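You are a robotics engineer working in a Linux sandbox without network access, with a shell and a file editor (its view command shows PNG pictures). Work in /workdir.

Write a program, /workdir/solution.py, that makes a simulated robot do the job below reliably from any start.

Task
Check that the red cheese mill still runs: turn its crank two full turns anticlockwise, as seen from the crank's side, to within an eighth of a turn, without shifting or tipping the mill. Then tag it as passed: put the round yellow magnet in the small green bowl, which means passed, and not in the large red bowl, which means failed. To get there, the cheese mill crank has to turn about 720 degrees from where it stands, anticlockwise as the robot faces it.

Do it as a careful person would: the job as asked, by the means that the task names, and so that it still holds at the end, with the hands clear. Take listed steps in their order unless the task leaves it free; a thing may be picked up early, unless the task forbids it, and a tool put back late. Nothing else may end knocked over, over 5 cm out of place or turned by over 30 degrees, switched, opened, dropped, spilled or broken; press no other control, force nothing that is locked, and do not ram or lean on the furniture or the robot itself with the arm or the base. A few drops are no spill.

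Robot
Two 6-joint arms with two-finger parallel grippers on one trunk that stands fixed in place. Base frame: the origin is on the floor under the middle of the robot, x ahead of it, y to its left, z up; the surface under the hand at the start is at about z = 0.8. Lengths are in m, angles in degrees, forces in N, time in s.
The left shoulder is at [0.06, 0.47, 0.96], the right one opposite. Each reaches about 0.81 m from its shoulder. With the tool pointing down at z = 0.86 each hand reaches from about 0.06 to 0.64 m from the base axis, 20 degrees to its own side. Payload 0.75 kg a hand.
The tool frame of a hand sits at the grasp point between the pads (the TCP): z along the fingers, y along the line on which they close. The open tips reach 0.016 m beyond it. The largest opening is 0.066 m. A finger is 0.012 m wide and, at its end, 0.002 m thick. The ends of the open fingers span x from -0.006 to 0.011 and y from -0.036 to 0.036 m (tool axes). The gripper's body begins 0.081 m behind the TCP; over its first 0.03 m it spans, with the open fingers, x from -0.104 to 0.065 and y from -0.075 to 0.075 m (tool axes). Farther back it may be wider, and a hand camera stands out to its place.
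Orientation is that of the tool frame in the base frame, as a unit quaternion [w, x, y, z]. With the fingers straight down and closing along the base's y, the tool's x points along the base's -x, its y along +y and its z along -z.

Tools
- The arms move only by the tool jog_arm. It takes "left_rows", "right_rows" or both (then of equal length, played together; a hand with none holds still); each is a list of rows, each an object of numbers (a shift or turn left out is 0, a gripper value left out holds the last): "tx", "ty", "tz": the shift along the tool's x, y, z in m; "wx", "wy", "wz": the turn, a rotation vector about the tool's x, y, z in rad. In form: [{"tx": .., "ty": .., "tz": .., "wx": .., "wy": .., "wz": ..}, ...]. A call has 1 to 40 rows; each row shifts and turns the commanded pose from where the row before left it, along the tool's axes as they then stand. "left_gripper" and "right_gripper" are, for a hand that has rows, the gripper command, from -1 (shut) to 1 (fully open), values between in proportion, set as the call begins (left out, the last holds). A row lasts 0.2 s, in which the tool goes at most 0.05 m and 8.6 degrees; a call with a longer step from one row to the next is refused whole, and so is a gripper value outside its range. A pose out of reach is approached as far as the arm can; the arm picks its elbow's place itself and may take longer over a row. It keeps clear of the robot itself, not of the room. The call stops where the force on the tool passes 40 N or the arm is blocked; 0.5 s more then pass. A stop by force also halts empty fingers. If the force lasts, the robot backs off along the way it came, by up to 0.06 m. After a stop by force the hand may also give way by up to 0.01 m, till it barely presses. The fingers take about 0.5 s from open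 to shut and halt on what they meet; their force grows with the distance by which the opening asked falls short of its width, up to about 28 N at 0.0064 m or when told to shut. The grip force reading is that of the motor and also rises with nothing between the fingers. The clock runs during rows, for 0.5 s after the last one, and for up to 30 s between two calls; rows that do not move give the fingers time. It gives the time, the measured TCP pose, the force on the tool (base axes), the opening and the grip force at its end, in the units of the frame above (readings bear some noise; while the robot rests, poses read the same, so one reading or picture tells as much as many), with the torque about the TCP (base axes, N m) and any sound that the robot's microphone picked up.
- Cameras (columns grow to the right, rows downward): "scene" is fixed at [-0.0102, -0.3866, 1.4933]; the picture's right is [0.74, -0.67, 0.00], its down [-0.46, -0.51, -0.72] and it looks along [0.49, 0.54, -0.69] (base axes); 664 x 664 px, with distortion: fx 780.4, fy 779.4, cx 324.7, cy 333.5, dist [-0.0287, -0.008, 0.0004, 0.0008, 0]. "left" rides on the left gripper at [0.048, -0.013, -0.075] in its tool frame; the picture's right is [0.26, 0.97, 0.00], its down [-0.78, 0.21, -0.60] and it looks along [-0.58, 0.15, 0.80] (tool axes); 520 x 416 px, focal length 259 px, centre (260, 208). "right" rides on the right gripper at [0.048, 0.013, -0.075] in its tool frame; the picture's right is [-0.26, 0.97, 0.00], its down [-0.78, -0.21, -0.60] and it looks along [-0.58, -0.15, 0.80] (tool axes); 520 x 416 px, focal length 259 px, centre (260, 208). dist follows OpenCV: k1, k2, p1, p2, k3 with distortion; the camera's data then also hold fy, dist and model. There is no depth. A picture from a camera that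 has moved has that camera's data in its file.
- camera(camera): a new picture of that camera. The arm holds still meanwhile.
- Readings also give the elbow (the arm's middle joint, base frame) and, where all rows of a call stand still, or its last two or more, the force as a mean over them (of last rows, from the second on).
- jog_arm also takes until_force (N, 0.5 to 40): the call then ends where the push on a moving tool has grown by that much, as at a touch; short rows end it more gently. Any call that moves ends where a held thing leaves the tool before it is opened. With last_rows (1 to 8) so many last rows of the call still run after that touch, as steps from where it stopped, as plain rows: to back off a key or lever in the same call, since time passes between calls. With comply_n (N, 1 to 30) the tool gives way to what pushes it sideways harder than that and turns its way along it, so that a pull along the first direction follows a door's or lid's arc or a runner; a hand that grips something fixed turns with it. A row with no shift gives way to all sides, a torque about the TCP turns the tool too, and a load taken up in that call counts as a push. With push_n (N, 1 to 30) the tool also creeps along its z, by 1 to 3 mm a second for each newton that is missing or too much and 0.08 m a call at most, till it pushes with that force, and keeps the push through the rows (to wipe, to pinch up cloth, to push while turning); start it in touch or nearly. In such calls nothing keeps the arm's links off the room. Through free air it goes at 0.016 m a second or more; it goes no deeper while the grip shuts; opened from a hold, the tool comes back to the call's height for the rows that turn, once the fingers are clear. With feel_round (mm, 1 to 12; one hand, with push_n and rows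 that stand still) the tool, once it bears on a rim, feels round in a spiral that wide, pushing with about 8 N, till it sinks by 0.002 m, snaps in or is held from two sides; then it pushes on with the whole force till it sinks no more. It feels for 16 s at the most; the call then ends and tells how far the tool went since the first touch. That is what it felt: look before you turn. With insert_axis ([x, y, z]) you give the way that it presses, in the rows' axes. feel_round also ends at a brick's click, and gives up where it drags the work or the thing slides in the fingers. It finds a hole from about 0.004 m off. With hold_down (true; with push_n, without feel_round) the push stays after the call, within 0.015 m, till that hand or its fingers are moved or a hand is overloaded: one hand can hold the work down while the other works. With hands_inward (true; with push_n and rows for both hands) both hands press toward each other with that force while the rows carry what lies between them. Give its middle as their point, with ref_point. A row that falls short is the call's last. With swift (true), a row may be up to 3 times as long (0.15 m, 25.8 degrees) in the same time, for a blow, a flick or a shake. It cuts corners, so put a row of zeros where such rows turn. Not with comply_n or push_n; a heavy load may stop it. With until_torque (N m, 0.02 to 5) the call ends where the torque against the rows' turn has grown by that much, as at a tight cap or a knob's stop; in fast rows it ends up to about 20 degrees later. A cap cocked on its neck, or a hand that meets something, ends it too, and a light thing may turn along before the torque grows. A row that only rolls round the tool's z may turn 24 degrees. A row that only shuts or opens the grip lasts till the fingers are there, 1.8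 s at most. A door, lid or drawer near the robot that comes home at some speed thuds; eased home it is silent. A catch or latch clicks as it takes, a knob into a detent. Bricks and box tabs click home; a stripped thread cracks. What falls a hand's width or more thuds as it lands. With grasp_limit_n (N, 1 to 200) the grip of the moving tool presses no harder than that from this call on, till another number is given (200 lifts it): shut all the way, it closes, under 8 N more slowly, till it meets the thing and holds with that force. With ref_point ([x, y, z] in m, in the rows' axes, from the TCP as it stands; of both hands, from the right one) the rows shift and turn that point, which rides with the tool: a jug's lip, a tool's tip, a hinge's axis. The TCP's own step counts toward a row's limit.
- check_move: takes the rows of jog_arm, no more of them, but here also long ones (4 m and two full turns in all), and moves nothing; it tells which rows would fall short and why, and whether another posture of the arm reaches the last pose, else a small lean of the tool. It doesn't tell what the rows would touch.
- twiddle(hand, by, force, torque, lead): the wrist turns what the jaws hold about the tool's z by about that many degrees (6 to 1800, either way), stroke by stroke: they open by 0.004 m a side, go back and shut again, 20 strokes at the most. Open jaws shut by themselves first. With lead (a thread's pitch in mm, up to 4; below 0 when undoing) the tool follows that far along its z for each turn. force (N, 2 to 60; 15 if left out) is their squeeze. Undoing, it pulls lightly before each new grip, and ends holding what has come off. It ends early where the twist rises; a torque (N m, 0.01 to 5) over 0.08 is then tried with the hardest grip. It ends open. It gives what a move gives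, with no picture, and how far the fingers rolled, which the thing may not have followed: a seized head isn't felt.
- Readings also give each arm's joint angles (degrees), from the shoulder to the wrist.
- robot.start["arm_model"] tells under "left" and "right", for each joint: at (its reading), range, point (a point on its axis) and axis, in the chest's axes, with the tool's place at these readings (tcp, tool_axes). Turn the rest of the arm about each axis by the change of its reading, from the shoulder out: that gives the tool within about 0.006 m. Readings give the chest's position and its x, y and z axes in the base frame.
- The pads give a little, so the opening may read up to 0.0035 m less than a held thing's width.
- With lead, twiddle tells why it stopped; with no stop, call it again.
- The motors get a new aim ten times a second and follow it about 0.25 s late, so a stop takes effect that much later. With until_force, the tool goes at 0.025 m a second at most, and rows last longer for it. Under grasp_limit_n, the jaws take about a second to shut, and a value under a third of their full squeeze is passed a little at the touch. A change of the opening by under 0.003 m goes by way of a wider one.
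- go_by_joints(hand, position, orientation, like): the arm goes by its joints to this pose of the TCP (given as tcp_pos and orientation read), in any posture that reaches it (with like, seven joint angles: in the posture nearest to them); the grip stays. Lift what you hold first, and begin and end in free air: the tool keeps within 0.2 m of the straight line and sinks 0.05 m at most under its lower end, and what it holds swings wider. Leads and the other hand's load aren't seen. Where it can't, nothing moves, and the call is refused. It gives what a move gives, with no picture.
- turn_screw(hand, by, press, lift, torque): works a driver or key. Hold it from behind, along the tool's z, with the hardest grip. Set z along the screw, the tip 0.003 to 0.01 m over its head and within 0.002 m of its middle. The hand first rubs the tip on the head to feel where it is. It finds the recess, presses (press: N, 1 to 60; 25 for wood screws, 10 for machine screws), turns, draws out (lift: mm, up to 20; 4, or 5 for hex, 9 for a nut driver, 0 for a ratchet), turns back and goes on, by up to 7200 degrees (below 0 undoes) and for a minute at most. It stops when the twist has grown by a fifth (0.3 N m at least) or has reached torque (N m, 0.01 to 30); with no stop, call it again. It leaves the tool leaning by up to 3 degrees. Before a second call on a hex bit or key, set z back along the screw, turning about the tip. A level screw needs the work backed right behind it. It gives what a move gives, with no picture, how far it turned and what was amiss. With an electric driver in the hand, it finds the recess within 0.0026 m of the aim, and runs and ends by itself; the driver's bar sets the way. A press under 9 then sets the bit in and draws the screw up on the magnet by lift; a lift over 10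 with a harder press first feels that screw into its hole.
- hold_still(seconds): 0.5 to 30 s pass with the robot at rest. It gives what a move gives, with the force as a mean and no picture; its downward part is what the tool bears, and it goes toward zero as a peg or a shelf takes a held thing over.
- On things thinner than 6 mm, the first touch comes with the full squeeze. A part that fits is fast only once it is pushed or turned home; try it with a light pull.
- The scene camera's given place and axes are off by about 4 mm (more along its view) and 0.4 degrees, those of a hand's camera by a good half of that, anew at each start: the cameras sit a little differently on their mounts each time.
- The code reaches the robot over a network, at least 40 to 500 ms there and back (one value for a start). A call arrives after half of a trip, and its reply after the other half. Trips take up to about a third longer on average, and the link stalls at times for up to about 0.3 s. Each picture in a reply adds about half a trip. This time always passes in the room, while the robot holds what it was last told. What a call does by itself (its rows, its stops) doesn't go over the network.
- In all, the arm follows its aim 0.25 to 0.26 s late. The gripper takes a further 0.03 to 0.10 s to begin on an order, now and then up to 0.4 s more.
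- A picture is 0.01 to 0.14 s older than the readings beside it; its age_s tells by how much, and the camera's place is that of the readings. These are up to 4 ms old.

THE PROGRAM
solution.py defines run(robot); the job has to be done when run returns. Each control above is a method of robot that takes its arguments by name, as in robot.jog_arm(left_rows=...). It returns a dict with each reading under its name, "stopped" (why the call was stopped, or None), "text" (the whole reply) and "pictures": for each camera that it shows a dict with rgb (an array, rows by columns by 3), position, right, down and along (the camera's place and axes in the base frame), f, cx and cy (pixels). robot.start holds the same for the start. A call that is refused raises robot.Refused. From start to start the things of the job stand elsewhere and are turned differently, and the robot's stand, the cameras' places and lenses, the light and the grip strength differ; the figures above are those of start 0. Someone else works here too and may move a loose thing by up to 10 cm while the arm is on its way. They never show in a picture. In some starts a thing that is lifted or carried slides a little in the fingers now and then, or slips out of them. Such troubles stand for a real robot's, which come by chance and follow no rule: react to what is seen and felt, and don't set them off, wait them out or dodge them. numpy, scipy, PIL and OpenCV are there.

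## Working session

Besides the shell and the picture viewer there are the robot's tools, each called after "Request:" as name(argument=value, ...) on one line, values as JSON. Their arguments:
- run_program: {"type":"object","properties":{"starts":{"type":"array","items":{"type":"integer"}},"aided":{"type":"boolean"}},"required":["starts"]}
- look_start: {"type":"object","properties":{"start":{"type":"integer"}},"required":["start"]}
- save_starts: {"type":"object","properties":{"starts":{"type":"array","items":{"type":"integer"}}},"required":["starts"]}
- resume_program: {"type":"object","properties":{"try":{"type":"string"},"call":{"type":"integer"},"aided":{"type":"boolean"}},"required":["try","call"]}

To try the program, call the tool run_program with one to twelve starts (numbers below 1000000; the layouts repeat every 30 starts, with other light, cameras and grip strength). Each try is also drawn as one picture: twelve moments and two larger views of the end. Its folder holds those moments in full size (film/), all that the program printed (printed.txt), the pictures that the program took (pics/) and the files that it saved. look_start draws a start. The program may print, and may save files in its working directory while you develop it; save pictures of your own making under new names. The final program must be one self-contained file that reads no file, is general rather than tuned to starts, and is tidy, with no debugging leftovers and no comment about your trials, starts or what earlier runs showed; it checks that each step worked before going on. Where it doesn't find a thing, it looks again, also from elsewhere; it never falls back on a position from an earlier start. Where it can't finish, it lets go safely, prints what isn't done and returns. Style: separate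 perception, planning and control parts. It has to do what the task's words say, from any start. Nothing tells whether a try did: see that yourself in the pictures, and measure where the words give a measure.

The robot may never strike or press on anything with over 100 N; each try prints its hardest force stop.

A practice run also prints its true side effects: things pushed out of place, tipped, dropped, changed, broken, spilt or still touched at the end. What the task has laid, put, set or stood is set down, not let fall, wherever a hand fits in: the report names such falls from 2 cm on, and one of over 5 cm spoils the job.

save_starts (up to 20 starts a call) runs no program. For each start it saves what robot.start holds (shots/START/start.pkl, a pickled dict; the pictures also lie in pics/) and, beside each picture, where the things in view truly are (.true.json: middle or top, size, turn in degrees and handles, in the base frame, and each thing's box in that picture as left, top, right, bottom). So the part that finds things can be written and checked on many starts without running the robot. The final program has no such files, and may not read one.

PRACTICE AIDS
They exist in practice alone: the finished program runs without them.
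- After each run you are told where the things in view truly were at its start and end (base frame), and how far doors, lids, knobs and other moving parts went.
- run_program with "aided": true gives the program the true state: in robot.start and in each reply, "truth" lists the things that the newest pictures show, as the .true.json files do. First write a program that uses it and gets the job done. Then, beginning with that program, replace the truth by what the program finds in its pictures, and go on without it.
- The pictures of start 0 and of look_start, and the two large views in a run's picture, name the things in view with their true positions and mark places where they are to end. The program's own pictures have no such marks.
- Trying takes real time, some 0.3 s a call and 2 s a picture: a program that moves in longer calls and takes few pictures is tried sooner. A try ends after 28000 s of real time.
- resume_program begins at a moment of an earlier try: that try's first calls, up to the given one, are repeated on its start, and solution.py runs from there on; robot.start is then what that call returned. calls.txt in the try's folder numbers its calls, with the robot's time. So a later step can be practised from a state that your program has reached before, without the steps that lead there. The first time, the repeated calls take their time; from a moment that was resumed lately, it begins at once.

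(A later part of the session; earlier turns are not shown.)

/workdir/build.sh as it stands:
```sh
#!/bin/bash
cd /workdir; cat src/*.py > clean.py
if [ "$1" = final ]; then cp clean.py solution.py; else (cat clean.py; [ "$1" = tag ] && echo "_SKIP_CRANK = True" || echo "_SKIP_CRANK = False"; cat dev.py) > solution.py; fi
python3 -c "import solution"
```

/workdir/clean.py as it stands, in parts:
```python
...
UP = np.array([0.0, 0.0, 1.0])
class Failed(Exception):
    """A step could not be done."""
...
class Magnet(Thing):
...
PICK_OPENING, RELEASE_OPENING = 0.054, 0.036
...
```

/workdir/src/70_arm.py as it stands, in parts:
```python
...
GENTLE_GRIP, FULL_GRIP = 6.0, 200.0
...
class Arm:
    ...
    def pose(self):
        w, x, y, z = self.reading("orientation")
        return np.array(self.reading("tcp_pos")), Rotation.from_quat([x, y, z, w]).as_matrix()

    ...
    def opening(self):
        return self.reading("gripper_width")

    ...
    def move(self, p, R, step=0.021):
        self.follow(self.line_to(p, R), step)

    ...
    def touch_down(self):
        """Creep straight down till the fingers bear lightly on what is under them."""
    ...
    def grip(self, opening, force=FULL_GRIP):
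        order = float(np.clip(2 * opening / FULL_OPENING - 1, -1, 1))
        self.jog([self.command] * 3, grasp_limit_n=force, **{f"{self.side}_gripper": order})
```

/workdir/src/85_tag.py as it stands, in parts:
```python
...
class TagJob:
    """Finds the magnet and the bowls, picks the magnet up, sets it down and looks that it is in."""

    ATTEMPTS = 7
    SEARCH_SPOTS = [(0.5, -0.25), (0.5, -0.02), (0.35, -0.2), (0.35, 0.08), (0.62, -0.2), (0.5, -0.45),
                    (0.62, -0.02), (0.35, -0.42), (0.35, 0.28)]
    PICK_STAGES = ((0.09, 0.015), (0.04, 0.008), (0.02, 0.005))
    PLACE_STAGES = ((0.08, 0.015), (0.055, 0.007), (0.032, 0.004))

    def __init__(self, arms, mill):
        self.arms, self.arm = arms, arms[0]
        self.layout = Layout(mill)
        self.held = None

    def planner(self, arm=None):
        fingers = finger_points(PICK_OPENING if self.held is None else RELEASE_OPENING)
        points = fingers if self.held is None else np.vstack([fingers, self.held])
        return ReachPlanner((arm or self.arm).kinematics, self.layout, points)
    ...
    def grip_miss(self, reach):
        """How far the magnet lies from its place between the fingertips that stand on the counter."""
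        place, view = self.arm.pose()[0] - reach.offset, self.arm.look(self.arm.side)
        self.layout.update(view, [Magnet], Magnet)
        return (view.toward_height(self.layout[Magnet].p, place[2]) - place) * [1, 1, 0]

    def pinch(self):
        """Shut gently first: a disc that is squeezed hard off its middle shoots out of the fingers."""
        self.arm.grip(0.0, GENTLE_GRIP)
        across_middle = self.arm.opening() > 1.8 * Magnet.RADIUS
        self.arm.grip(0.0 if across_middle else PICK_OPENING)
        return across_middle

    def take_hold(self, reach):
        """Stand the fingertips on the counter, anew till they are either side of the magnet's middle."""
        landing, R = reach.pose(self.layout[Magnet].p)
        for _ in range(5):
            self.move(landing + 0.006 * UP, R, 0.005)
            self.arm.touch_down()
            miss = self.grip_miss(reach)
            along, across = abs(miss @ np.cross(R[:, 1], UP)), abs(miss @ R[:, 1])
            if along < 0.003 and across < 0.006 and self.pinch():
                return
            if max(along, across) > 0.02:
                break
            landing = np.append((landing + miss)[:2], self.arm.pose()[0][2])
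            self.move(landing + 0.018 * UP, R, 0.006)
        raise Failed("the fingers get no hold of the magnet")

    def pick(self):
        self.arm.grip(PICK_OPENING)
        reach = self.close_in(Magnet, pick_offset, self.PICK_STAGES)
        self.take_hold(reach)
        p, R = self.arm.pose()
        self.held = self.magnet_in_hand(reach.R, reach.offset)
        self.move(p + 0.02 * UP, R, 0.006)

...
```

```bash
cd /workdir && cat src/70_arm.py && cat src/95_main.py && cat src/10_head.py src/20_things.py
```

```text
# ======================================================================================
# Control: one arm
# ======================================================================================

FULL_OPENING = 0.066
GENTLE_GRIP, FULL_GRIP = 6.0, 200.0
DEAD_BAND = np.array([0.2, 1.0, 0.48, 0.22, 0.25, 0.22])
MOST_ROWS = 40


class Arm:
    """Moves one arm along joint paths, allowing for the dead band that friction gives each joint."""

    def __init__(self, robot, side):
        self.robot, self.side = robot, side
        self.kinematics = Kinematics(robot.start, side)
        self.rest = (np.array([0.2, 0.3 if side == "left" else -0.33, 1.1]), leaning(0, 0))
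        self.reply = robot.start
        self.reset_command()

    def reading(self, name):
        return self.reply[f"{self.side}_{name}"]

    def pose(self):
        w, x, y, z = self.reading("orientation")
        return np.array(self.reading("tcp_pos")), Rotation.from_quat([x, y, z, w]).as_matrix()

    def joints(self):
        """From the pose where that agrees with the joint readings, as it is read more finely."""
        read = np.array(self.reading("joint angles"))[JOINTS]
        solved = self.kinematics.inverse(*self.pose(), read[4] < 0)
        return solved if solved is not None and np.abs(solved - read).max() < 1 else read

    def opening(self):
        return self.reading("gripper_width")

    def look(self, camera):
        return View(self.robot.camera(camera=camera)["pictures"][camera], camera)

    def reset_command(self):
        self.command = self.joints()
        self.slack = np.zeros(6)

    def call(self, control, **arguments):
        """After a stop the robot commands the pose that it has got to."""
        try:
            self.reply = control(**arguments)
        except self.robot.Refused as refusal:
            raise Failed(f"a move of the {self.side} arm was refused: {refusal}") from refusal
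        if self.reply["stopped"]:
            self.reset_command()
            raise Failed(f"the {self.side} arm was stopped: {self.reply['stopped']}")

    def jog(self, commands, **options):
        """Play commanded joint angles as rows."""
        rows, (p, R) = [], self.kinematics.forward(self.command)
        for q in commands:
            p_next, R_next = self.kinematics.forward(q)
            step = np.append(R.T @ (p_next - p), Rotation.from_matrix(R.T @ R_next).as_rotvec())
            rows.append(dict(zip(("tx", "ty", "tz", "wx", "wy", "wz"), map(float, step))))
            p, R = p_next, R_next
        lag = self.command - self.joints()
        self.call(self.robot.jog_arm, **{f"{self.side}_rows": rows}, **options)
        self.command = commands[-1]
        self.slack = np.clip(self.slack + self.command - self.joints() - lag, -DEAD_BAND, DEAD_BAND)

    def subdivide(self, start, path, step, angle):
        """Split a joint path so that the tool goes at most step and turns at most angle in a row."""
        fine = []
        for q in path:
            (p0, R0), (p1, R1) = self.kinematics.forward(start), self.kinematics.forward(q)
            swing = max(angle_between(R0, R1), np.abs(q - start).max() / 1.3)
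            count = int(max(np.linalg.norm(p1 - p0) / step, swing / angle)) + 1
            fine += [start + (q - start) * k / count for k in range(1, count + 1)]
            start = q
        return fine

    def follow(self, path, step=0.021):
        """Go through a list of joint angles, the tool going at most step in a row."""
        here = self.joints()
        slack, sag = self.slack, self.command - here - self.slack
        commands = []
        for q in self.subdivide(here, path, step, 6.0):
            slack = np.clip(slack + 25 * DEAD_BAND * (q - here), -DEAD_BAND, DEAD_BAND)
            commands.append(q + sag + slack)
            here = q
        commands = self.subdivide(self.command, commands, 0.04, 7.5)
        for first in range(0, len(commands), MOST_ROWS):
            self.jog(commands[first:first + MOST_ROWS])

    def line_to(self, p, R):
        path = self.kinematics.line(self.joints(), p, R)
        if path is None:
            raise Failed(f"the {self.side} arm cannot go straight to {np.round(p, 2)}")
        return path

    def move(self, p, R, step=0.021):
        self.follow(self.line_to(p, R), step)

    def change_posture(self, p, R, flipped):
        """Go to a pose by the joints, as is needed to flip the wrist."""
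        q = self.kinematics.inverse(p, R, flipped)
        x, y, z, w = Rotation.from_matrix(R).as_quat().tolist()
        self.call(self.robot.go_by_joints, hand=self.side, position=p.tolist(), orientation=[w, x, y, z],
                  like=np.insert(q, 2, 0.0).tolist())
        self.reset_command()
        if np.abs(self.command - q).max() > 15:
            raise Failed(f"the {self.side} arm did not change its posture")
        self.command = q

    def touch_down(self):
        """Creep straight down till the fingers bear lightly on what is under them."""
        for _ in range(4):
            (p, R), before, slack = self.kinematics.forward(self.command), self.pose()[0], self.slack
            self.jog([self.command] * 10, push_n=3.0, insert_axis=(R.T @ -UP).tolist())
            advance = self.pose()[0] - before
            command = self.kinematics.inverse(p + advance, R, self.command[4] < 0)
            self.command, self.slack = self.joints() if command is None else command, slack
            if advance[2] > -0.002:
                return
        raise Failed(f"the {self.side} hand does not meet the counter")

    def grip(self, opening, force=FULL_GRIP):
        order = float(np.clip(2 * opening / FULL_OPENING - 1, -1, 1))
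        self.jog([self.command] * 3, grasp_limit_n=force, **{f"{self.side}_gripper": order})


def run(robot):
    left, right = Arm(robot, "left"), Arm(robot, "right")
    crank = CrankJob(left)
    try:
        for arm in (right, left):
            arm.move(*arm.rest)
        crank.run()
    except Failed as failure:
        print(f"Not done: the crank has turned {crank.turned():.0f} of {WANTED_TURN:.0f} degrees "
              f"and the mill is not tagged ({failure}).")
        return
    try:
        TagJob([right, left], crank.mill).run()
    except Failed as failure:
        print(f"Not done: the crank is turned, but the magnet is not in the green bowl ({failure}).")
        return
    print(f"Done: the crank has turned {crank.turned():.0f} degrees and the magnet lies in the green bowl.")
"""Turn the cheese mill's crank twice, then put the yellow magnet in the green bowl.

The mill stands loose, so its knob is never clamped: one finger of the open hand pushes it round
while the hand rolls along with the crank. The magnet is pinched off the counter, lowered into the
bowl and then looked for there. Hand cameras guide every contact, because the fingers lie up to a
few centimetres from where the joint readings put them.

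Units: metres and degrees. A pose is a position p and a rotation matrix R in the base frame.
"""
from dataclasses import dataclass, replace
from itertools import product

import cv2
import numpy as np
from scipy.spatial.distance import cdist
from scipy.spatial.transform import Rotation

COUNTER_Z = 0.8
WANTED_TURN = 720.0
UP = np.array([0.0, 0.0, 1.0])


class Failed(Exception):
    """A step could not be done."""


# ======================================================================================
# Geometry
# ======================================================================================

def unit(v):
    return np.asarray(v, float) / np.linalg.norm(v)


def turn(axis, angle):
    return Rotation.from_rotvec(unit(axis) * np.radians(angle)).as_matrix()


def wrap(angle):
    return (angle + 180.0) % 360.0 - 180.0


def signed_angle(a, b, axis):
    """The angle about the unit axis that takes a toward b."""
    a, b = a - axis * (a @ axis), b - axis * (b @ axis)
    return np.degrees(np.arctan2(np.cross(a, b) @ axis, a @ b))


def angle_between(R1, R2):
    return np.degrees(np.arccos(np.clip((np.trace(R1.T @ R2) - 1) / 2, -1, 1)))


def frame(z, toward_x):
    """The rotation with this z axis whose x axis lies nearest to toward_x."""
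    z = unit(z)
    y = unit(np.cross(z, toward_x))
    return np.column_stack([np.cross(y, z), y, z])


def ring(axis, centre, radius, count=36):
    """Points of a circle about the x, y or z axis (0, 1 or 2)."""
    angle = np.linspace(0, 2 * np.pi, count, endpoint=False)
    flat = radius * np.column_stack([np.zeros(count), np.cos(angle), np.sin(angle)])
    return np.roll(flat, axis, axis=1) + centre


def lathe(axis, through, profile):
    """Points of a turned shape from its profile of (place along the axis, radius)."""
    return np.vstack([ring(axis, np.add(through, np.eye(3)[axis] * at), r) for at, r in profile])


# ======================================================================================
# Perception: the things, as convex parts of one colour each
# ======================================================================================

@dataclass(frozen=True)
class Part:
    """The convex hull of some points; one in front is covered by no other part."""
    colour: str
    points: np.ndarray
    in_front: bool = False


@dataclass(frozen=True)
class Thing:
    """Something that stands on the counter; its own frame has its origin there, z up."""
    p: np.ndarray
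    R: np.ndarray

    def place(self, points):
        return np.asarray(points) @ self.R.T + self.p

    def parts(self):
        return [Part(colour, self.place(points)) for colour, points in self.PARTS]

    def shifted(self, shift):
        return replace(self, p=self.p + shift)

    def moved(self, change, about):
        """Shifted by change[:3] and turned about a point by the rotation vector change[3:6]."""
        spin = Rotation.from_rotvec(change[3:6], degrees=True).as_matrix()
        return replace(self, p=about + spin @ (self.p - about) + change[:3], R=spin @ self.R)


class MillBody(Thing):
    """The mill without its crank, which lies on the -x side."""
    RADIUS = 0.0573
    SHAFT_Z = 0.148
    FOOT = np.array([0.0, -0.0305, 0.0])
    PARTS = [
        ("red", lathe(2, FOOT, [(0.0125, 0.0515), (0.053, 0.026)])),
        ("red", lathe(2, FOOT, [(0.048, 0.0275), (0.135, 0.0243)])),
        ("red", lathe(1, [0, 0, SHAFT_Z], [(-0.05, 0.041), (0.073, 0.041)])),
        ("red", np.vstack([ring(2, [x, y, z], 0.008, 8) for x in (-0.024, 0.024)
                           for y in (-0.0095, 0.0385) for z in (0.18, 0.245)])),
        ("black", lathe(2, FOOT, [(0.001, RADIUS), (0.0165, RADIUS)])),
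    ]


@dataclass(frozen=True)
class Mill(MillBody):
    """The mill with its crank, whose angle counts anticlockwise from hanging down."""
    angle: float

    CRANK_RADIUS = 0.06
    ROD_X = -0.056
    KNOB_X = -0.088
    KNOB = lathe(0, np.zeros(3), [(-0.021, 0.0073), (-0.018, 0.0103), (0.018, 0.0103), (0.02, 0.009)])

    def parts(self):
        return super().parts() + [Part("black", self.knob_points(self.angle), in_front=True)]

    def moved(self, change, about):
        return replace(super().moved(change, about), angle=self.angle + change[6])

    def axis(self):
        """The shaft's direction, out of the mill."""
        return -self.R[:, 0]

    def hub(self):
        """The middle of the circle that the knob runs on."""
        return self.place([self.KNOB_X, 0, self.SHAFT_Z])

    def radial(self, angle):
        return self.R @ [0, -np.sin(np.radians(angle)), -np.cos(np.radians(angle))]

    def knob(self, angle):
        return self.hub() + self.CRANK_RADIUS * self.radial(angle)

    def knob_points(self, angle):
        return self.knob(angle) + self.KNOB @ self.R.T

    def rod_points(self, angle):
        """The stretch of the steel rod that lies before the red drum."""
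        start = self.place([self.ROD_X, 0, self.SHAFT_Z])
        return start + np.outer(np.linspace(0.005, 0.035, 10), self.radial(angle))


class Magnet(Thing):
    NAME, COLOUR, RADIUS, HEIGHT = "magnet", "yellow", 0.015, 0.009
    PARTS = [(COLOUR, lathe(2, np.zeros(3), [(0.001, 0.0125), (0.004, 0.0147), (0.0075, 0.0148), (HEIGHT, 0.0134)]))]


class GreenBowl(Thing):
    """Known by its rim alone, as its glazed outside mirrors the counter."""
    NAME, COLOUR, RADIUS, HEIGHT = "green bowl", "green", 0.0445, 0.041
    PARTS = [(COLOUR, lathe(2, np.zeros(3), [(0.037, 0.0425), (HEIGHT, RADIUS)]))]


class RedBowl(Thing):
    NAME, COLOUR, RADIUS, HEIGHT = "red bowl", "red", 0.085, 0.071
    PARTS = [(COLOUR, lathe(2, np.zeros(3), [(0.002, 0.036), (0.02, 0.061), (0.066, 0.084), (HEIGHT, RADIUS)]))]
```

```bash
cd /workdir && cat src/60_reach.py && cat src/45_round.py && cat dev.py && cat sn.sh
```

```text
# ======================================================================================
# Planning: reaching among the things
# ======================================================================================

PICK_OPENING, RELEASE_OPENING = 0.054, 0.036
FINGERTIP = np.array([[-0.004, 0.0, 0.016], [0.009, 0.0, 0.016]])
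BOWL_WALL = np.array([[0.45, 0.0], [0.7, 0.28], [1.0, 1.0]])
BOWL_HALF_THICKNESS = 0.003
MILL_BALLS = np.array([[0, -0.03, 0.0, 0.06], [0, -0.03, 0.06, 0.035], [0, -0.03, 0.09, 0.035],
                       [0, -0.03, 0.148, 0.05], [0, 0.01, 0.148, 0.05], [0, 0.05, 0.148, 0.05],
                       [0, 0.015, 0.215, 0.052], [-0.056, 0, 0.125, 0.03], [-0.088, 0, 0.088, 0.028]])


def block(low, high):
    steps = [np.linspace(a, b, int((b - a) / 0.02) + 2) for a, b in zip(low, high)]
    return np.stack(np.meshgrid(*steps), axis=-1).reshape(-1, 3)


HAND_BODY = np.vstack([block((-0.03, -0.075, -0.11), (0.03, 0.075, -0.08)),
                       block((-0.125, -0.025, -0.14), (-0.05, 0.025, -0.085)),
                       block((0.04, -0.025, -0.1), (0.065, 0.025, -0.075)),
                       block((-0.04, -0.045, -0.23), (0.04, 0.045, -0.11))])


def finger_points(opening):
    """Both fingers in the tool frame; they widen and thicken behind their tips."""
    return np.array([[0.0025 + across * min(0.0065 + 0.4 * back, 0.03),
                      side * (opening / 2 + outer * min(0.002 + 0.32 * back, 0.022)), 0.016 - back]
                     for back in np.arange(0, 0.1, 0.004)
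                     for across in (-1, 0, 1) for outer in (0, 1) for side in (-1, 1)])


def distance_to(thing, points):
    """The least distance between the points and a bowl or the mill, with its crank hanging down."""
    if isinstance(thing, MillBody):
        return (cdist(points, thing.place(MILL_BALLS[:, :3])) - MILL_BALLS[:, 3]).min()
    x, y, z = (points - thing.p).T
    flat, wall = np.column_stack([np.hypot(x, y), z]), BOWL_WALL * [thing.RADIUS, thing.HEIGHT]
    gaps = []
    for start, side in zip(wall, np.diff(wall, axis=0)):
        along = np.clip((flat - start) @ side / (side @ side), 0, 1)
        gaps.append(np.linalg.norm(flat - start - along[:, None] * side, axis=1).min())
    return min(gaps) - BOWL_HALF_THICKNESS


def room(layout, p, R, fingers, into=None):
    """The hand's distance from the things and the counter; the fingers may go into one of them.

    Nothing is known of the space behind the farthest thing, so a wall is taken to stand there.
    """
    body, fingers = HAND_BODY @ R.T + p, fingers @ R.T + p
    hand = np.vstack([body, fingers])
    wall = max(thing.p[0] + thing.RADIUS for thing in layout.things.values())
    gaps = [wall - hand[:, 0].max(), (body if into else hand)[:, 2].min() - layout.counter_z()]
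    gaps += [distance_to(thing, body if kind is into else hand)
             for kind, thing in layout.things.items() if kind is not Magnet]
    return min(gaps)


def pick_offset(lean):
    """From the magnet's foot to the TCP, with the fingertips on the counter; and a cost.

    Leaning fingers grip with their rear corners, so their tips go a little past the middle.
    """
    tips = FINGERTIP @ leaning(0, lean).T
    return np.array([0.0001 * lean - tips[:, 0].mean(), 0, -tips[:, 2].min()]), 0.00015 * abs(lean)


def place_offset(lean, held):
    """From the bowl's foot to the TCP, with the held points as deep in it as the fingers allow."""
    R, bowl = leaning(0, lean), GreenBowl(np.zeros(3), np.eye(3))
    magnet = held @ R.T
    points = np.vstack([magnet, finger_points(RELEASE_OPENING) @ R.T])
    foot = np.append(magnet[:, :2].mean(axis=0), magnet[:, 2].min())
    for height in np.arange(0.013, 0.06, 0.001):
        for ahead in np.sign(lean) * np.array([0.0, 0.004, 0.008, 0.012]):
            offset = np.array([ahead, 0, height]) - foot
            if distance_to(bowl, points + offset) > 0.005:
                return offset, height
    raise Failed("the hand does not fit into the bowl")


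def viewing_offset(lean):
    """From a spot on the counter to a TCP from which the camera sees it past the fingers."""
    return leaning(0, lean) @ [0.02, 0, -0.25], 0.0002 * abs(lean - 15)


def shortfall(length, ample):
    """A cost that grows ever faster as a length falls below what would be ample."""
    return max(ample - length, 0) ** 2 / ample


@dataclass(frozen=True)
class Reach:
    """How the tool comes at a spot: along the fingers, to end at an offset from it."""
    R: np.ndarray
    offset: np.ndarray
    merit: float

    def pose(self, spot, standoff=0.0):
        return spot + self.offset - standoff * self.R[:, 2], self.R

    def miss(self, p, spot, standoff):
        """How far the TCP is from its place; along the fingers it matters less."""
        return np.linalg.norm(self.R.T @ (self.pose(spot, standoff)[0] - p) * [1, 1, 0.4])


class ReachPlanner:
    """Plans poses and routes for one arm, wrist pitched down, that keep the hand off the things."""

    LEANS = (0, 10, -10, 20, -20, 25, -25, 30, -30, 35, -35, 40, -40, 45, -45, 50, 55, 60, 65)
    AMPLE_ROOM, AMPLE_SPARE = 0.03, 0.04
    ROUTE_MARGINS = ((0.035, 0.025), (0.02, 0.025), (0.01, 0.02), (0.01, 0.0))

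    def __init__(self, kinematics, layout, fingers):
        self.kinematics, self.layout, self.fingers = kinematics, layout, fingers

    def joints(self, p, R, spare=0.008):
        """Joint angles for a pose, with so much of the arm's length to spare; or None."""
        if self.kinematics.spare(p, R) < spare:
            return None
        q = self.kinematics.inverse(p, R, flipped=False)
        return q if self.kinematics.allows(q, 4.0) and q[4] > 12 else None

    def room_for(self, reach, spot, into, standoff, spare=0.008):
        """The least room on the way in from the standoff; -1 if the arm cannot go it."""
        poses = [reach.pose(spot, back) for back in np.linspace(0, standoff, 3)]
        if any(self.joints(p, R, spare) is None for p, R in poses):
            return -1.0
        return min(room(self.layout, p, R, self.fingers, into) for p, R in poses)

    def best_reach(self, spot, offset_for, into=None, standoff=0.0, unlike=()):
        """The reach with the most room and the least cost, stretch and twist; or None.

        At the magnet the fingers had best close along the counter, whose edge could catch one of them.
        """
        best = None
        for lean in self.LEANS:
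            offset, cost = offset_for(lean)
            for azimuth in range(-180, 180, 10):
                reach = Reach(leaning(azimuth, lean), turn(UP, azimuth) @ offset, 0.0)
                q = self.joints(*reach.pose(spot))
                if q is None or any(angle_between(reach.R, other.R) < 18 for other in unlike):
                    continue
                spare = min(self.kinematics.spare(*reach.pose(spot, back)) for back in (0.0, standoff))
                merit = -cost - shortfall(spare, self.AMPLE_SPARE) - 0.00004 * (abs(q[3]) + abs(q[5]))
                if into is Magnet:
                    merit -= 0.015 * np.sin(np.radians(azimuth)) ** 2
                if best is None or merit > best.merit:
                    free = self.room_for(reach, spot, into, standoff)
                    merit -= 1.5 * shortfall(free, self.AMPLE_ROOM)
                    if free > 0 and (best is None or merit > best.merit):
                        best = replace(reach, merit=merit)
        return best

    def retreats(self, q, spare):
        """Joint paths that draw the tool back along its fingers and do not use up the spare length."""
        arm = self.kinematics
        p, R = arm.forward(q)
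        ends = [p - back * R[:, 2] for back in np.arange(0.0, 0.21, 0.02)]
        paths = (arm.line(q, end, R) for end in ends if arm.spare(end, R) >= min(spare, arm.spare(p, R)))
        return [path for path in paths if path is not None]

    def route(self, start, p, R):
        """A joint path to a pose, drawn back at either end as far as it takes to pass the things."""
        end = self.joints(p, R, 0.0)
        if end is None:
            return None
        for margin, spare in self.ROUTE_MARGINS:
            pairs = product(self.retreats(start, spare), self.retreats(end, spare))
            for leave, arrive in sorted(pairs, key=lambda pair: sum(map(len, pair))):
                crossing = map(self.kinematics.forward, np.linspace(leave[-1], arrive[-1], 25))
                if all(room(self.layout, *pose, self.fingers) > margin for pose in crossing):
                    return leave + arrive[::-1] + [end]
        return None

    def route_or_detour(self, start, goal, via):
        """The route to the goal pose, by way of another pose if need be; or None."""
        direct = self.route(start, *goal)
        if direct is not None:
            return direct
        there = self.route(start, *via)
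        onward = there and self.route(there[-1], *goal)
        return onward and there + onward


# ======================================================================================
# Perception: finding the magnet and the bowls
# ======================================================================================

def outline_of(view, thing):
    return Silhouette(view, thing.parts()[0].points)


def patches(view, colour):
    """The area and the middle of each patch of a colour."""
    mask = cv2.morphologyEx((view.inside[colour] > 0.6).astype(np.uint8), cv2.MORPH_OPEN, np.ones((3, 3)))
    _, _, stats, middles = cv2.connectedComponentsWithStats(mask)
    return zip(stats[1:, cv2.CC_STAT_AREA], middles[1:])


def patch_guesses(view, kind, count=4):
    """Places on the counter at which patches of the kind's colour have about its size."""
    scored = []
    for area, middle in patches(view, kind.COLOUR):
        ray = view.ray(middle)
        if ray[2] > -0.1:
            continue
        x, y, _ = view.origin + ray * (COUNTER_Z + 0.8 * kind.HEIGHT - view.origin[2]) / ray[2]
        guess = kind(np.array([x, y, COUNTER_Z]), np.eye(3))
        share = area / max(outline_of(view, guess).area, 1.0)
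        if 0.15 < x < 0.9 and abs(y) < 0.75 and 0.15 < share < 3.0:
            scored.append((abs(np.log(share)), guess))
    scored.sort(key=lambda pair: pair[0])
    return [guess for _, guess in scored[:count]]


def fit_round(view, guess):
    """The thing fitted from this guess and a score for it, which is 0 if it does not convince."""
    radius = np.sqrt(outline_of(view, guess).area / np.pi)
    reaches = [int(np.clip(share * radius, 2, 45)) for share in 0.7 * 0.68 ** np.arange(9)]
    spread = [0.03, 0.03, 0.015, 2.0, 2.0, 0] if view.on_hand else [0.04, 0.04, 0.004, 0, 0, 0]
    fit = fit_outline(view, guess, spread, reaches, guess.p)
    outline = outline_of(view, fit.thing).uv
    shown = fit.support / max(len(outline), 1)
    on_counter = abs(fit.thing.p[2] - COUNTER_Z) < (0.06 if view.on_hand else 0.025)
    if not (on_counter and shown >= 0.35 and fit.agreement() >= 0.65):
        return fit.thing, 0.0
    within = 0.4 * outline.mean(axis=0) + 0.6 * outline
    filled, empty = (sample(maps[guess.COLOUR], within).sum() for maps in (view.inside, view.outside))
    return fit.thing, shown * fit.agreement() * (filled > 2 * empty)


def find_round(view, kind, guess=None):
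    """The magnet or a bowl, wherever it stands on the counter; or None."""
    guesses = patch_guesses(view, kind)
    if guess is not None and view.shows(view.project(guess.p)[0], -100):
        guesses.append(kind(guess.p, np.eye(3)))
    thing, score = max((fit_round(view, start) for start in guesses), key=lambda pair: pair[1], default=(None, 0))
    return thing if score > 0 else None


def shows_clearly(view, thing):
    """Whether the view looks well down on the thing and shows most of its outline."""
    steep = unit(view.origin - thing.p)[2] > np.sin(np.radians(25))
    return steep and judge(view, thing).support > 0.55 * len(outline_of(view, thing).uv)


def magnet_shows_in(view, bowl):
    """Whether a good part of the magnet shows through the bowl's opening."""
    opening, whole = outline_of(view, bowl), outline_of(view, Magnet(bowl.p, bowl.R)).area
    return any(0.3 < area / whole < 2.5 and opening.beyond(middle[None])[0] < -0.2 * np.sqrt(whole)
               for area, middle in patches(view, Magnet.COLOUR))


def at_height(thing, z):
    return replace(thing, p=np.append(thing.p[:2], z))


class Layout:
    """Where the things stand. All of them shift along with the error of the working hand."""

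    HAND_ERROR = 0.03

    def __init__(self, mill):
        self.things = {MillBody: at_height(MillBody(mill.p, mill.R), COUNTER_Z)}
        self.offset = np.zeros(3)
        self.tagged = False

    def __getitem__(self, kind):
        return self.things[kind]

    def counter_z(self):
        return COUNTER_Z + self.offset[2]

    def shift(self, shift):
        self.things = {kind: thing.shifted(shift) for kind, thing in self.things.items()}
        self.offset = self.offset + shift

    def find(self, view, kind):
        guess = self.things.get(kind)
        if guess is not None and not view.on_hand:
            guess = at_height(guess.shifted(-self.offset), COUNTER_Z)
        if kind is MillBody:
            return mill_body_at(view, guess) if view.on_hand else find_mill_body(view, guess)
        return find_round(view, kind, guess)

    def update(self, view, kinds, aim=None):
        """Look for these kinds and return those seen."""
        found = {kind: thing for kind in kinds if (thing := self.find(view, kind)) is not None}
        if Magnet in kinds and GreenBowl in found and magnet_shows_in(view, found[GreenBowl]):
            self.tagged = True
        if view.on_hand:
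            return self.take_hand_view(view, found, aim)
        self.things.update({kind: thing.shifted(self.offset) for kind, thing in found.items()})
        return set(found)

    def take_hand_view(self, view, found, aim):
        """The kind aimed at is taken as it is seen; a poor sight of another overrules nothing."""
        misses = {kind: thing.p - self[kind].p for kind, thing in found.items() if kind in self.things}
        agreeing = {kind for kind, miss in misses.items() if np.linalg.norm(miss[:2]) < self.HAND_ERROR}
        taken = {kind for kind, thing in found.items() if kind not in misses or shows_clearly(view, thing)}
        error = np.zeros(3)
        if aim in found:
            self.shift(misses[aim] if aim in agreeing else misses[aim] * UP)
            self.things[aim] = found[aim]
            agreeing.add(aim)
        elif agreeing:
            error = np.mean([misses[kind] for kind in agreeing], axis=0)
        for kind in taken - {aim}:
            self.things[kind] = at_height(found[kind].shifted(-error), self.counter_z())
        return agreeing | taken


# ---- development wrapper (not part of the final program)
import pickle as _pk, traceback as _tb, time as _time
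np.set_printoptions(precision=4, suppress=True, linewidth=200)
_LOG = []; _TXT = []; _ST = {}
def note(*a): _TXT.append(' '.join(str(x) for x in a))
def _truth(name):
    for t in _ST.get('truth') or []:
        if name in t['name']: return t
class _Spy:
    def __init__(s, r): s._r = r; s.start = r.start; s.Refused = r.Refused; s.n = 0
    def __getattr__(s, name):
        def call(**kw):
            rep = getattr(s._r, name)(**kw); s.n += 1
            if rep.get('truth'): _ST['truth'] = rep['truth']
            if 'clock' in rep: _ST['clock'] = rep['clock']
            _ST['n'] = s.n
            _LOG.append(dict(n=s.n, call=name, args=kw, reply=rep))
            if rep.get('stopped'): note('  STOP', s.n, rep['stopped'])
            if 'sound' in rep.get('text', '').lower() or 'hear' in rep.get('text', '').lower():
                note('  SOUND', s.n, [l for l in rep['text'].split('\n') if 'sound' in l.lower() or 'hear' in l.lower()])
            return rep
        return call
def _after(cls, name, fn):
    old = getattr(cls, name)
    def new(self, *a, **k):
        out = old(self, *a, **k); fn(self, out, *a, **k); return out
    setattr(cls, name, new)
def _track(job, ok, expected, within):
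    c, m = _truth('crank'), _truth('rotary')
    if job.mill is None: return note('track failed')
    P = job.planner(); w = P.wrist - P.wrist_on_shaft()
    note(f"#{_ST['n']} t={_ST['clock']:.0f} {'' if ok else 'LOST '}exp {expected:.0f} seen {job.mill.angle:.1f}", f"true {c['now']}" if c else '', 'knob', np.round(P.knob_in_hand() * 1000), 'wrist', np.round(job.mill.R.T @ w * 1000),
         'roll', round(job.arm.joints()[5]), (m['centre'][:2], m['yaw'], m['tilt']) if m else '')
_after(CrankJob, 'track', _track)
def _look(job, seen, camera, aim=None):
    s = f"#{_ST['n']} t={_ST['clock']:.0f} {camera} " + ','.join(sorted(k.__name__ for k in seen)) + f" off {np.round(job.layout.offset*1000)} w {job.arm.opening()}"
    for k, n in ((Magnet, 'magnet'), (GreenBowl, 'ramekin'), (RedBowl, 'mixing')):
        t = _truth(n)
        if k in job.layout.things:
            p = job.layout[k].p - job.layout.offset
            s += f" {k.__name__[0]} {np.round(p[:2], 3)}" + (f" err {np.round((p[:2] - t['centre'][:2]) * 1000)}" if t else '')
    r = _ST.get('reach')
    if aim in seen and r is not None:
        d = r.pose(job.layout[aim].p)[0] - job.arm.pose()[0]
        s += f" | to go tool {np.round(r.R.T @ d * 1000)} dz {d[2]*1000:.0f} F {job.arm.reading('wrist_force')} z {job.arm.pose()[0][2]}"
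    note(s, 'TAGGED' if job.layout.tagged else '')
_after(TagJob, 'look', _look)
def _reach(pl, r, spot, offset_for, into=None, standoff=0.0, unlike=()):
    _ST['reach'] = r
    if r is None: return note('  no reach', into and into.__name__)
    az = np.degrees(np.arctan2(-r.R[0, 1], r.R[1, 1])); lean = np.degrees(np.arcsin(-r.R[2, 0]))
    note('  reach', 'L' if pl.kinematics.shoulder[1] > 0 else 'R', into and into.__name__, f"az {az:.0f} lean {lean:.0f} merit {r.merit*1000:.0f} room {pl.room_for(r, spot, into, standoff)*1000:.0f} cost {offset_for(lean)[1]*1000:.0f}")
_after(ReachPlanner, 'best_reach', _reach)
_after(Arm, 'grip', lambda a, o, opening, force=200: note(f"  #{_ST['n']} grip {opening} {force} -> {a.opening()}", a.pose()[0], a.reading('wrist_force')))
_after(Arm, 'jog', lambda a, o, c, **k: 'push_n' in k and note(f"    #{_ST['n']} push", a.pose()[0], a.reading('wrist_force')))
_after(Arm, 'touch_down', lambda a, o: note(f"  #{_ST['n']} touch", a.pose()[0], a.reading('wrist_force'), a.reply['text'][:0]))
_after(TagJob, 'grip_miss', lambda j, m, r: note(f"  #{_ST['n']} MISS along {m @ np.cross(r.R[:, 1], UP) * 1000:.1f} across {m @ r.R[:, 1] * 1000:.1f} seen z {(j.layout[Magnet].p - j.arm.pose()[0] + r.offset)[2] * 1000:.1f} lean {np.degrees(np.arcsin(-r.R[2, 0])):.0f}"))
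def _init(self, *a): Exception.__init__(self, *a); note('  FAILED', *a)
Failed.__init__ = _init
if _SKIP_CRANK:
    def _nocrank(self):
        self.mill = self.first = Mill(np.array([0.56, 0.15, 0.8]), np.eye(3), 0.0)
        for cam in ('left', 'scene'):
            b = find_mill_body(View(self.arm.robot.start['pictures'][cam], cam))
            if b is not None: self.mill = self.first = Mill(b.p, b.R, 0.0)
    CrankJob.run = _nocrank
_run = run
def run(robot):
    t0 = _time.process_time()
    try: _run(_Spy(robot))
    except Exception: print(_tb.format_exc())
    finally:
        note('cpu', _time.process_time() - t0)
        _pk.dump((robot.start, _LOG), open('log.pkl', 'wb')); open('notes.txt', 'w').write('\n'.join(_TXT) + '\n')
#!/bin/bash
for r in "$@"; do echo "== $r"; sed -E 's/ M \[.*(\| to go)/ \1/; s/ R \[[^]]*\]( err \[[^]]*\])?//; s/stopped in row//; s/; the commanded pose.*//' runs/$r/notes.txt | cut -c1-190; done
```

```bash
cd /workdir && for s in 94 218 220 82 98; do echo "== $s"; grep -E "MISS|grip |FAILED|STOP|touch" runs/035_start$s/notes.txt | cut -c1-200 | head -40; done
```

```text
== 94
  #4 grip 0.054 200 -> 0.054 [ 0.1961 -0.3328  1.1009] [5.6, 4.1, 4.0]
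  #13 touch [ 0.5145 -0.2238  0.821 ] [-12.3, -5.9, 8.7] 
  #14 MISS along -3.7 across -0.8 seen z -1.2 lean 25
  #18 touch [ 0.5087 -0.2254  0.8206] [-8.1, -5.2, 8.0] 
  #19 MISS along 3.1 across -0.2 seen z -0.6 lean 25
  #23 touch [ 0.5164 -0.2235  0.821 ] [-10.6, -5.0, 8.7] 
  #24 MISS along -5.7 across -1.0 seen z -1.0 lean 25
  #28 touch [ 0.5077 -0.2278  0.8206] [-8.4, -2.7, 8.7] 
  #29 MISS along 4.2 across 1.7 seen z -0.6 lean 25
  #33 touch [ 0.5152 -0.2218  0.821 ] [-6.0, -2.1, 9.6] 
  #34 MISS along -4.7 across -3.1 seen z -1.1 lean 25
  FAILED the fingers get no hold of the magnet
  #37 grip 0.066 200 -> 0.0659 [ 0.1705 -0.3417  1.1058] [-1.8, 2.1, 0.6]
  #39 grip 0.054 200 -> 0.0538 [ 0.1705 -0.3419  1.1057] [2.6, 0.8, 2.2]
  #52 touch [ 0.5175 -0.2222  0.821 ] [-6.3, -2.3, 7.8] 
  #53 MISS along -7.2 across -2.5 seen z -1.2 lean 25
  #57 touch [ 0.5075 -0.2278  0.821 ] [-7.6, -5.3, 8.1] 
  #58 MISS along 4.0 across 2.2 seen z -1.0 lean 25
  #62 touch [ 0.5141 -0.2224  0.821 ] [-6.8, -3.4, 8.8] 
  #63 MISS along -3.5 across -2.3 seen z -1.0 lean 25
  #67 touch [ 0.5108 -0.2285  0.821 ] [-6.0, -2.5, 8.0] 
  #68 MISS along 1.1 across 3.2 seen z -1.1 lean 25
  #69 grip 0.0 6.0 -> 0.0293 [ 0.5115 -0.2276  0.8208] [-1.7, 0.0, 5.1]
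  #70 grip 0.0 200 -> 0.0287 [ 0.512  -0.228   0.8208] [-1.3, -1.0, 5.7]
  #81 grip 0.036 200 -> 0.0356 [ 0.5823 -0.1328  0.8388] [-17.6, -13.9, 1.1]
  #85 grip 0.066 200 -> 0.0654 [ 0.1697 -0.3337  1.1321] [4.9, 5.7, 6.1]
== 218
  #4 grip 0.054 200 -> 0.054 [ 0.1961 -0.3324  1.1011] [3.9, 0.9, -1.2]
  #12 touch [ 0.4244 -0.2767  0.8162] [1.9, 1.2, 9.8] 
  #13 MISS along -0.3 across 1.7 seen z -5.8 lean -0
  #14 grip 0.0 6.0 -> 0.0371 [ 0.425  -0.2843  0.8161] [-5.7, -8.2, 11.6]
  #15 grip 0.0 200 -> 0.0284 [ 0.4251 -0.2837  0.8159] [-4.9, -8.2, 8.9]
  #26 grip 0.036 200 -> 0.0364 [ 0.6237 -0.213   0.8342] [1.7, -0.4, 0.2]
  #30 grip 0.066 200 -> 0.0661 [ 0.1977 -0.3331  1.1045] [7.8, 4.7, 4.5]
== 220
  #4 grip 0.054 200 -> 0.0541 [ 0.1965 -0.3321  1.1007] [4.5, 2.7, 2.5]
  #13 touch [ 0.383  -0.2857  0.8169] [-0.2, 1.1, 8.1] 
  #14 MISS along 3.0 across 1.0 seen z 0.9 lean -0
  #18 touch [ 0.3878 -0.2841  0.8169] [3.6, 2.2, 10.5] 
  #19 MISS along -1.7 across -0.7 seen z 1.0 lean -0
  #20 grip 0.0 6.0 -> 0.042 [ 0.3881 -0.2896  0.8165] [3.1, -2.2, 14.5]
  #21 grip 0.0 200 -> 0.0284 [ 0.3881 -0.2911  0.8164] [-1.0, -6.0, 14.7]
  #30 grip 0.036 200 -> 0.0363 [ 0.5781 -0.1766  0.8335] [6.9, 5.9, 0.4]
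  #34 grip 0.066 200 -> 0.066 [ 0.1963 -0.3325  1.1035] [0.8, 3.3, 4.6]
== 82
  #4 grip 0.054 200 -> 0.0537 [ 0.1969 -0.3319  1.101 ] [4.6, 7.4, 3.7]
  #12 touch [ 0.4542 -0.1275  0.8147] [0.7, 0.1, 9.0] 
  #13 MISS along 0.5 across 0.2 seen z -1.2 lean -0
  #14 grip 0.0 6.0 -> 0.051 [ 0.4542 -0.1274  0.8147] [5.7, 3.4, 10.0]
  #15 grip 0.0 200 -> 0.0287 [ 0.4541 -0.1277  0.8147] [9.1, 5.8, 11.7]
  #24 grip 0.036 200 -> 0.0355 [ 0.5871 -0.0534  0.8333] [13.9, 11.0, 0.3]
  #28 grip 0.066 200 -> 0.0656 [ 0.1969 -0.3352  1.1053] [2.5, 0.4, 3.8]
== 98
  #4 grip 0.054 200 -> 0.054 [ 0.1959 -0.3317  1.1005] [5.9, 6.3, 2.8]
  #12 touch [ 0.4265 -0.2756  0.8163] [0.8, -1.1, 8.2] 
  #13 MISS along -1.7 across 1.6 seen z -4.7 lean -0
  #14 grip 0.0 6.0 -> 0.0339 [ 0.427  -0.2825  0.8158] [3.6, -4.5, 12.3]
  #15 grip 0.0 200 -> 0.0285 [ 0.4266 -0.2815  0.8159] [-5.2, -7.3, 7.9]
  #24 grip 0.036 200 -> 0.0363 [ 0.6236 -0.2103  0.8338] [2.7, 1.6, 1.3]
  #28 grip 0.066 200 -> 0.0659 [ 0.1964 -0.3334  1.1048] [5.2, 5.9, 3.6]
```

```bash
cd /workdir && cp -r src src_bak35 && python3 - <<'E'
import re
p='src/85_tag.py'; s=open(p).read()
old=s[s.index("    def pinch(self):"):s.index("    def pick(self):")]
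new='''    def pinch(self):
        """Shut by degrees: a disc that is squeezed hard off its middle shoots out of the fingers."""
        for force in GENTLE_GRIPS:
            self.arm.grip(0.0, force)
            if self.arm.opening() < 2.1 * Magnet.RADIUS:
                break
        across_middle = self.arm.opening() > 1.8 * Magnet.RADIUS
        self.arm.grip(0.0 if across_middle else PICK_OPENING)
        return across_middle

    def take_hold(self, reach):
        """Stand the fingertips on the counter, anew till they are either side of the magnet's middle."""
        landing, R = reach.pose(self.layout[Magnet].p)
        for _ in range(5):
            self.move(landing + 0.006 * UP, R, 0.005)
            self.arm.touch_down()
            miss = self.grip_miss(reach)
            along, across = abs(miss @ np.cross(R[:, 1], UP)), abs(miss @ R[:, 1])
            if along < 0.0035 and across < 0.006 and self.pinch():
                return
            if max(along, across) > 0.02:
                break
            landing = np.append((landing + self.LANDING_GAIN * miss)[:2], self.arm.pose()[0][2])
            self.move(landing + 0.018 * UP, R, 0.006)
        raise Failed("the fingers get no hold of the magnet")

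'''
s=s.replace(old,new)
s=s.replace("    PLACE_STAGES = ((0.08, 0.015), (0.055, 0.007), (0.032, 0.004))\n","    PLACE_STAGES = ((0.08, 0.015), (0.055, 0.007), (0.032, 0.004))\n    LANDING_GAIN = 0.65\n")
open(p,'w').write(s)
p='src/70_arm.py'; s=open(p).read()
s=s.replace("GENTLE_GRIP, FULL_GRIP = 6.0, 200.0","GENTLE_GRIPS, FULL_GRIP = (6.0, 10.0, 15.0), 200.0")
open(p,'w').write(s)
E
./build.sh tag
```

```text
(no output)
```

Request:
run_program(starts=[94,215,218,220,82,98,77,42], aided=true)

```text
start 94: the program ran to its end; ended at 72 s after 34 calls; force stops 0; side effects: none; picture: runs/036_start94/film.png
truly, at the start (base frame, m): cheese mill crank middle [0.482, 0.15, 0.9], turned to -0.0 degrees (shut 0.0, open 360.0); fridge magnet middle [0.515, -0.231, 0.804], turned -8.0 degrees; ramekin middle [0.579, -0.139, 0.821], turned 2.0 degrees; rotary cheese mill middle [0.56, 0.144, 0.923], turned 180.0 degrees; mixing bowl middle [0.54, -0.435, 0.836], turned 90.0 degrees
truly, at the end (base frame, m): cheese mill crank middle [0.482, 0.15, 0.9], turned to -0.0 degrees (shut 0.0, open 360.0); fridge magnet middle [0.585, -0.139, 0.808], turned 162.0 degrees; ramekin middle [0.579, -0.139, 0.821], turned 2.0 degrees; rotary cheese mill middle [0.56, 0.144, 0.923], turned 180.0 degrees
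truly, parts that move: cheese mill crank turns from 0 (shut) to 360 (open) degrees: -0 at the start, -0 to -0 on the way, -0 at the end
Done: the crank has turned 0 degrees and the magnet lies in the green bowl.

start 215: the program ran to its end; ended at 83 s after 40 calls; force stops 0; side effects: none; picture: runs/036_start215/film.png
truly, at the start (base frame, m): cheese mill crank middle [0.532, 0.15, 0.9], turned to -0.0 degrees (shut 0.0, open 360.0); fridge magnet middle [0.438, -0.01, 0.804], turned 157.0 degrees; ramekin middle [0.585, -0.004, 0.821], turned 78.0 degrees; rotary cheese mill middle [0.61, 0.144, 0.923], turned 180.0 degrees; mixing bowl middle [0.59, -0.328, 0.836], turned 90.0 degrees
truly, at the end (base frame, m): cheese mill crank middle [0.532, 0.15, 0.9], turned to -0.0 degrees (shut 0.0, open 360.0); fridge magnet middle [0.593, -0.003, 0.808], turned 138.0 degrees; ramekin middle [0.587, -0.005, 0.821], turned 73.0 degrees
truly, parts that move: cheese mill crank turns from 0 (shut) to 360 (open) degrees: -0 at the start, -0 to -0 on the way, -0 at the end; dog walking cupboard door turns from 0 (shut) to 88 (open) degrees: 0 at the start, 0 to 0 on the way, 0 at the end
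Done: the crank has turned 0 degrees and the magnet lies in the green bowl.

start 218: the program ran to its end; ended at 73 s after 32 calls; force stops 0; side effects: none; picture: runs/036_start218/film.png
truly, at the start (base frame, m): cheese mill crank middle [0.482, 0.1, 0.9], turned to -0.0 degrees (shut 0.0, open 360.0); fridge magnet middle [0.419, -0.276, 0.804], turned -32.0 degrees; ramekin middle [0.62, -0.217, 0.821], turned -50.0 degrees; rotary cheese mill middle [0.56, 0.094, 0.923], turned -180.0 degrees; mixing bowl middle [0.54, -0.402, 0.836], turned 90.0 degrees
truly, at the end (base frame, m): cheese mill crank middle [0.482, 0.1, 0.9], turned to -0.0 degrees (shut 0.0, open 360.0); fridge magnet middle [0.617, -0.222, 0.808], turned 149.0 degrees; ramekin middle [0.618, -0.22, 0.821], turned -48.0 degrees; mixing bowl middle [0.54, -0.402, 0.836], turned 90.0 degrees
truly, parts that move: cheese mill crank turns from 0 (shut) to 360 (open) degrees: -0 at the start, -0 to -0 on the way, -0 at the end; spares cupboard door turns from 0 (shut) to 88 (open) degrees: 0 at the start, 0 to 0 on the way, 0 at the end
Done: the crank has turned 0 degrees and the magnet lies in the green bowl.

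start 220: the program ran to its end; ended at 124 s after 50 calls; force stops 0; side effects: none; picture: runs/036_start220/film.png
truly, at the start (base frame, m): cheese mill crank middle [0.482, 0.15, 0.9], turned to -0.0 degrees (shut 0.0, open 360.0); fridge magnet middle [0.384, -0.279, 0.804], turned 19.0 degrees; ramekin middle [0.569, -0.166, 0.821], turned -41.0 degrees; rotary cheese mill middle [0.56, 0.144, 0.923], turned 180.0 degrees; mixing bowl middle [0.54, -0.435, 0.836], turned 90.0 degrees
truly, at the end (base frame, m): cheese mill crank middle [0.482, 0.15, 0.9], turned to -0.0 degrees (shut 0.0, open 360.0); fridge magnet middle [0.572, -0.167, 0.808], turned -87.0 degrees; ramekin middle [0.569, -0.166, 0.821], turned -40.0 degrees; rotary cheese mill middle [0.56, 0.144, 0.923], turned 180.0 degrees
truly, parts that move: cheese mill crank turns from 0 (shut) to 360 (open) degrees: -0 at the start, -0 to -0 on the way, -0 at the end
Done: the crank has turned 0 degrees and the magnet lies in the green bowl.

start 82: the program ran to its end; ended at 72 s after 36 calls; force stops 0; side effects: none; picture: runs/036_start82/film.png
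truly, at the start (base frame, m): cheese mill crank middle [0.482, 0.2, 0.9], turned to -0.0 degrees (shut 0.0, open 360.0); fridge magnet middle [0.453, -0.123, 0.804], turned -14.0 degrees; ramekin middle [0.581, -0.056, 0.821], turned 19.0 degrees; rotary cheese mill middle [0.56, 0.194, 0.923], turned 180.0 degrees; mixing bowl middle [0.609, -0.23, 0.836], turned 90.0 degrees
truly, at the end (base frame, m): cheese mill crank middle [0.482, 0.2, 0.9], turned to -0.0 degrees (shut 0.0, open 360.0); fridge magnet middle [0.58, -0.057, 0.808], turned 20.0 degrees; ramekin middle [0.581, -0.056, 0.821], turned 19.0 degrees; rotary cheese mill middle [0.56, 0.194, 0.923], turned 180.0 degrees
truly, parts that move: cheese mill crank turns from 0 (shut) to 360 (open) degrees: -0 at the start, -0 to -0 on the way, -0 at the end
Done: the crank has turned 0 degrees and the magnet lies in the green bowl.

start 98: the program ran to its end; ended at 75 s after 33 calls; force stops 0; side effects: none; picture: runs/036_start98/film.png
truly, at the start (base frame, m): cheese mill crank middle [0.482, 0.1, 0.9], turned to -0.0 degrees (shut 0.0, open 360.0); fridge magnet middle [0.419, -0.276, 0.804], turned -32.0 degrees; ramekin middle [0.62, -0.217, 0.821], turned -50.0 degrees; rotary cheese mill middle [0.56, 0.094, 0.923], turned 180.0 degrees; mixing bowl middle [0.54, -0.402, 0.836], turned 90.0 degrees
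truly, at the end (base frame, m): cheese mill crank middle [0.482, 0.1, 0.9], turned to -0.0 degrees (shut 0.0, open 360.0); fridge magnet middle [0.622, -0.221, 0.808], turned 123.0 degrees; ramekin middle [0.617, -0.219, 0.821], turned -49.0 degrees; mixing bowl middle [0.54, -0.402, 0.836], turned 90.0 degrees
truly, parts that move: cheese mill crank turns from 0 (shut) to 360 (open) degrees: -0 at the start, -0 to -0 on the way, -0 at the end
Done: the crank has turned 0 degrees and the magnet lies in the green bowl.

start 77: the program ran to its end; ended at 71 s after 37 calls; force stops 0; side effects: none; picture: runs/036_start77/film.png
truly, at the start (base frame, m): cheese mill crank middle [0.432, 0.2, 0.9], turned to -0.0 degrees (shut 0.0, open 360.0); fridge magnet middle [0.434, 0.01, 0.804], turned 30.0 degrees; ramekin middle [0.591, 0.026, 0.821], turned -136.0 degrees; rotary cheese mill middle [0.51, 0.194, 0.923], turned 180.0 degrees; mixing bowl middle [0.564, -0.23, 0.836], turned 90.0 degrees
truly, at the end (base frame, m): cheese mill crank middle [0.432, 0.2, 0.9], turned to -0.0 degrees (shut 0.0, open 360.0); fridge magnet middle [0.587, 0.029, 0.808], turned 45.0 degrees; ramekin middle [0.591, 0.027, 0.821], turned -135.0 degrees; rotary cheese mill middle [0.51, 0.194, 0.923], turned 180.0 degrees
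truly, parts that move: cheese mill crank turns from 0 (shut) to 360 (open) degrees: -0 at the start, -0 to -0 on the way, -0 at the end; dog walking cupboard door turns from 0 (shut) to 88 (open) degrees: 0 at the start, 0 to 0 on the way, 0 at the end
Done: the crank has turned 0 degrees and the magnet lies in the green bowl.

start 42: the program ran to its end; ended at 78 s after 34 calls; force stops 0; side effects: none; picture: runs/036_start42/film.png
truly, at the start (base frame, m): cheese mill crank middle [0.432, 0.2, 0.9], turned to -0.0 degrees (shut 0.0, open 360.0); fridge magnet middle [0.398, 0.128, 0.804], turned -147.0 degrees; ramekin middle [0.35, -0.017, 0.821], turned 70.0 degrees; rotary cheese mill middle [0.51, 0.194, 0.923], turned 180.0 degrees; mixing bowl middle [0.49, -0.175, 0.836], turned 90.0 degrees
truly, at the end (base frame, m): cheese mill crank middle [0.432, 0.2, 0.9], turned to -0.0 degrees (shut 0.0, open 360.0); fridge magnet middle [0.348, -0.018, 0.808], turned -47.0 degrees; ramekin middle [0.347, -0.017, 0.821], turned 70.0 degrees; rotary cheese mill middle [0.51, 0.194, 0.923], turned 180.0 degrees; mixing bowl middle [0.49, -0.175, 0.836], turned 90.0 degrees
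truly, parts that move: cheese mill crank turns from 0 (shut) to 360 (open) degrees: -0 at the start, -0 to -0 on the way, -0 at the end
Done: the crank has turned 0 degrees and the magnet lies in the green bowl.
```

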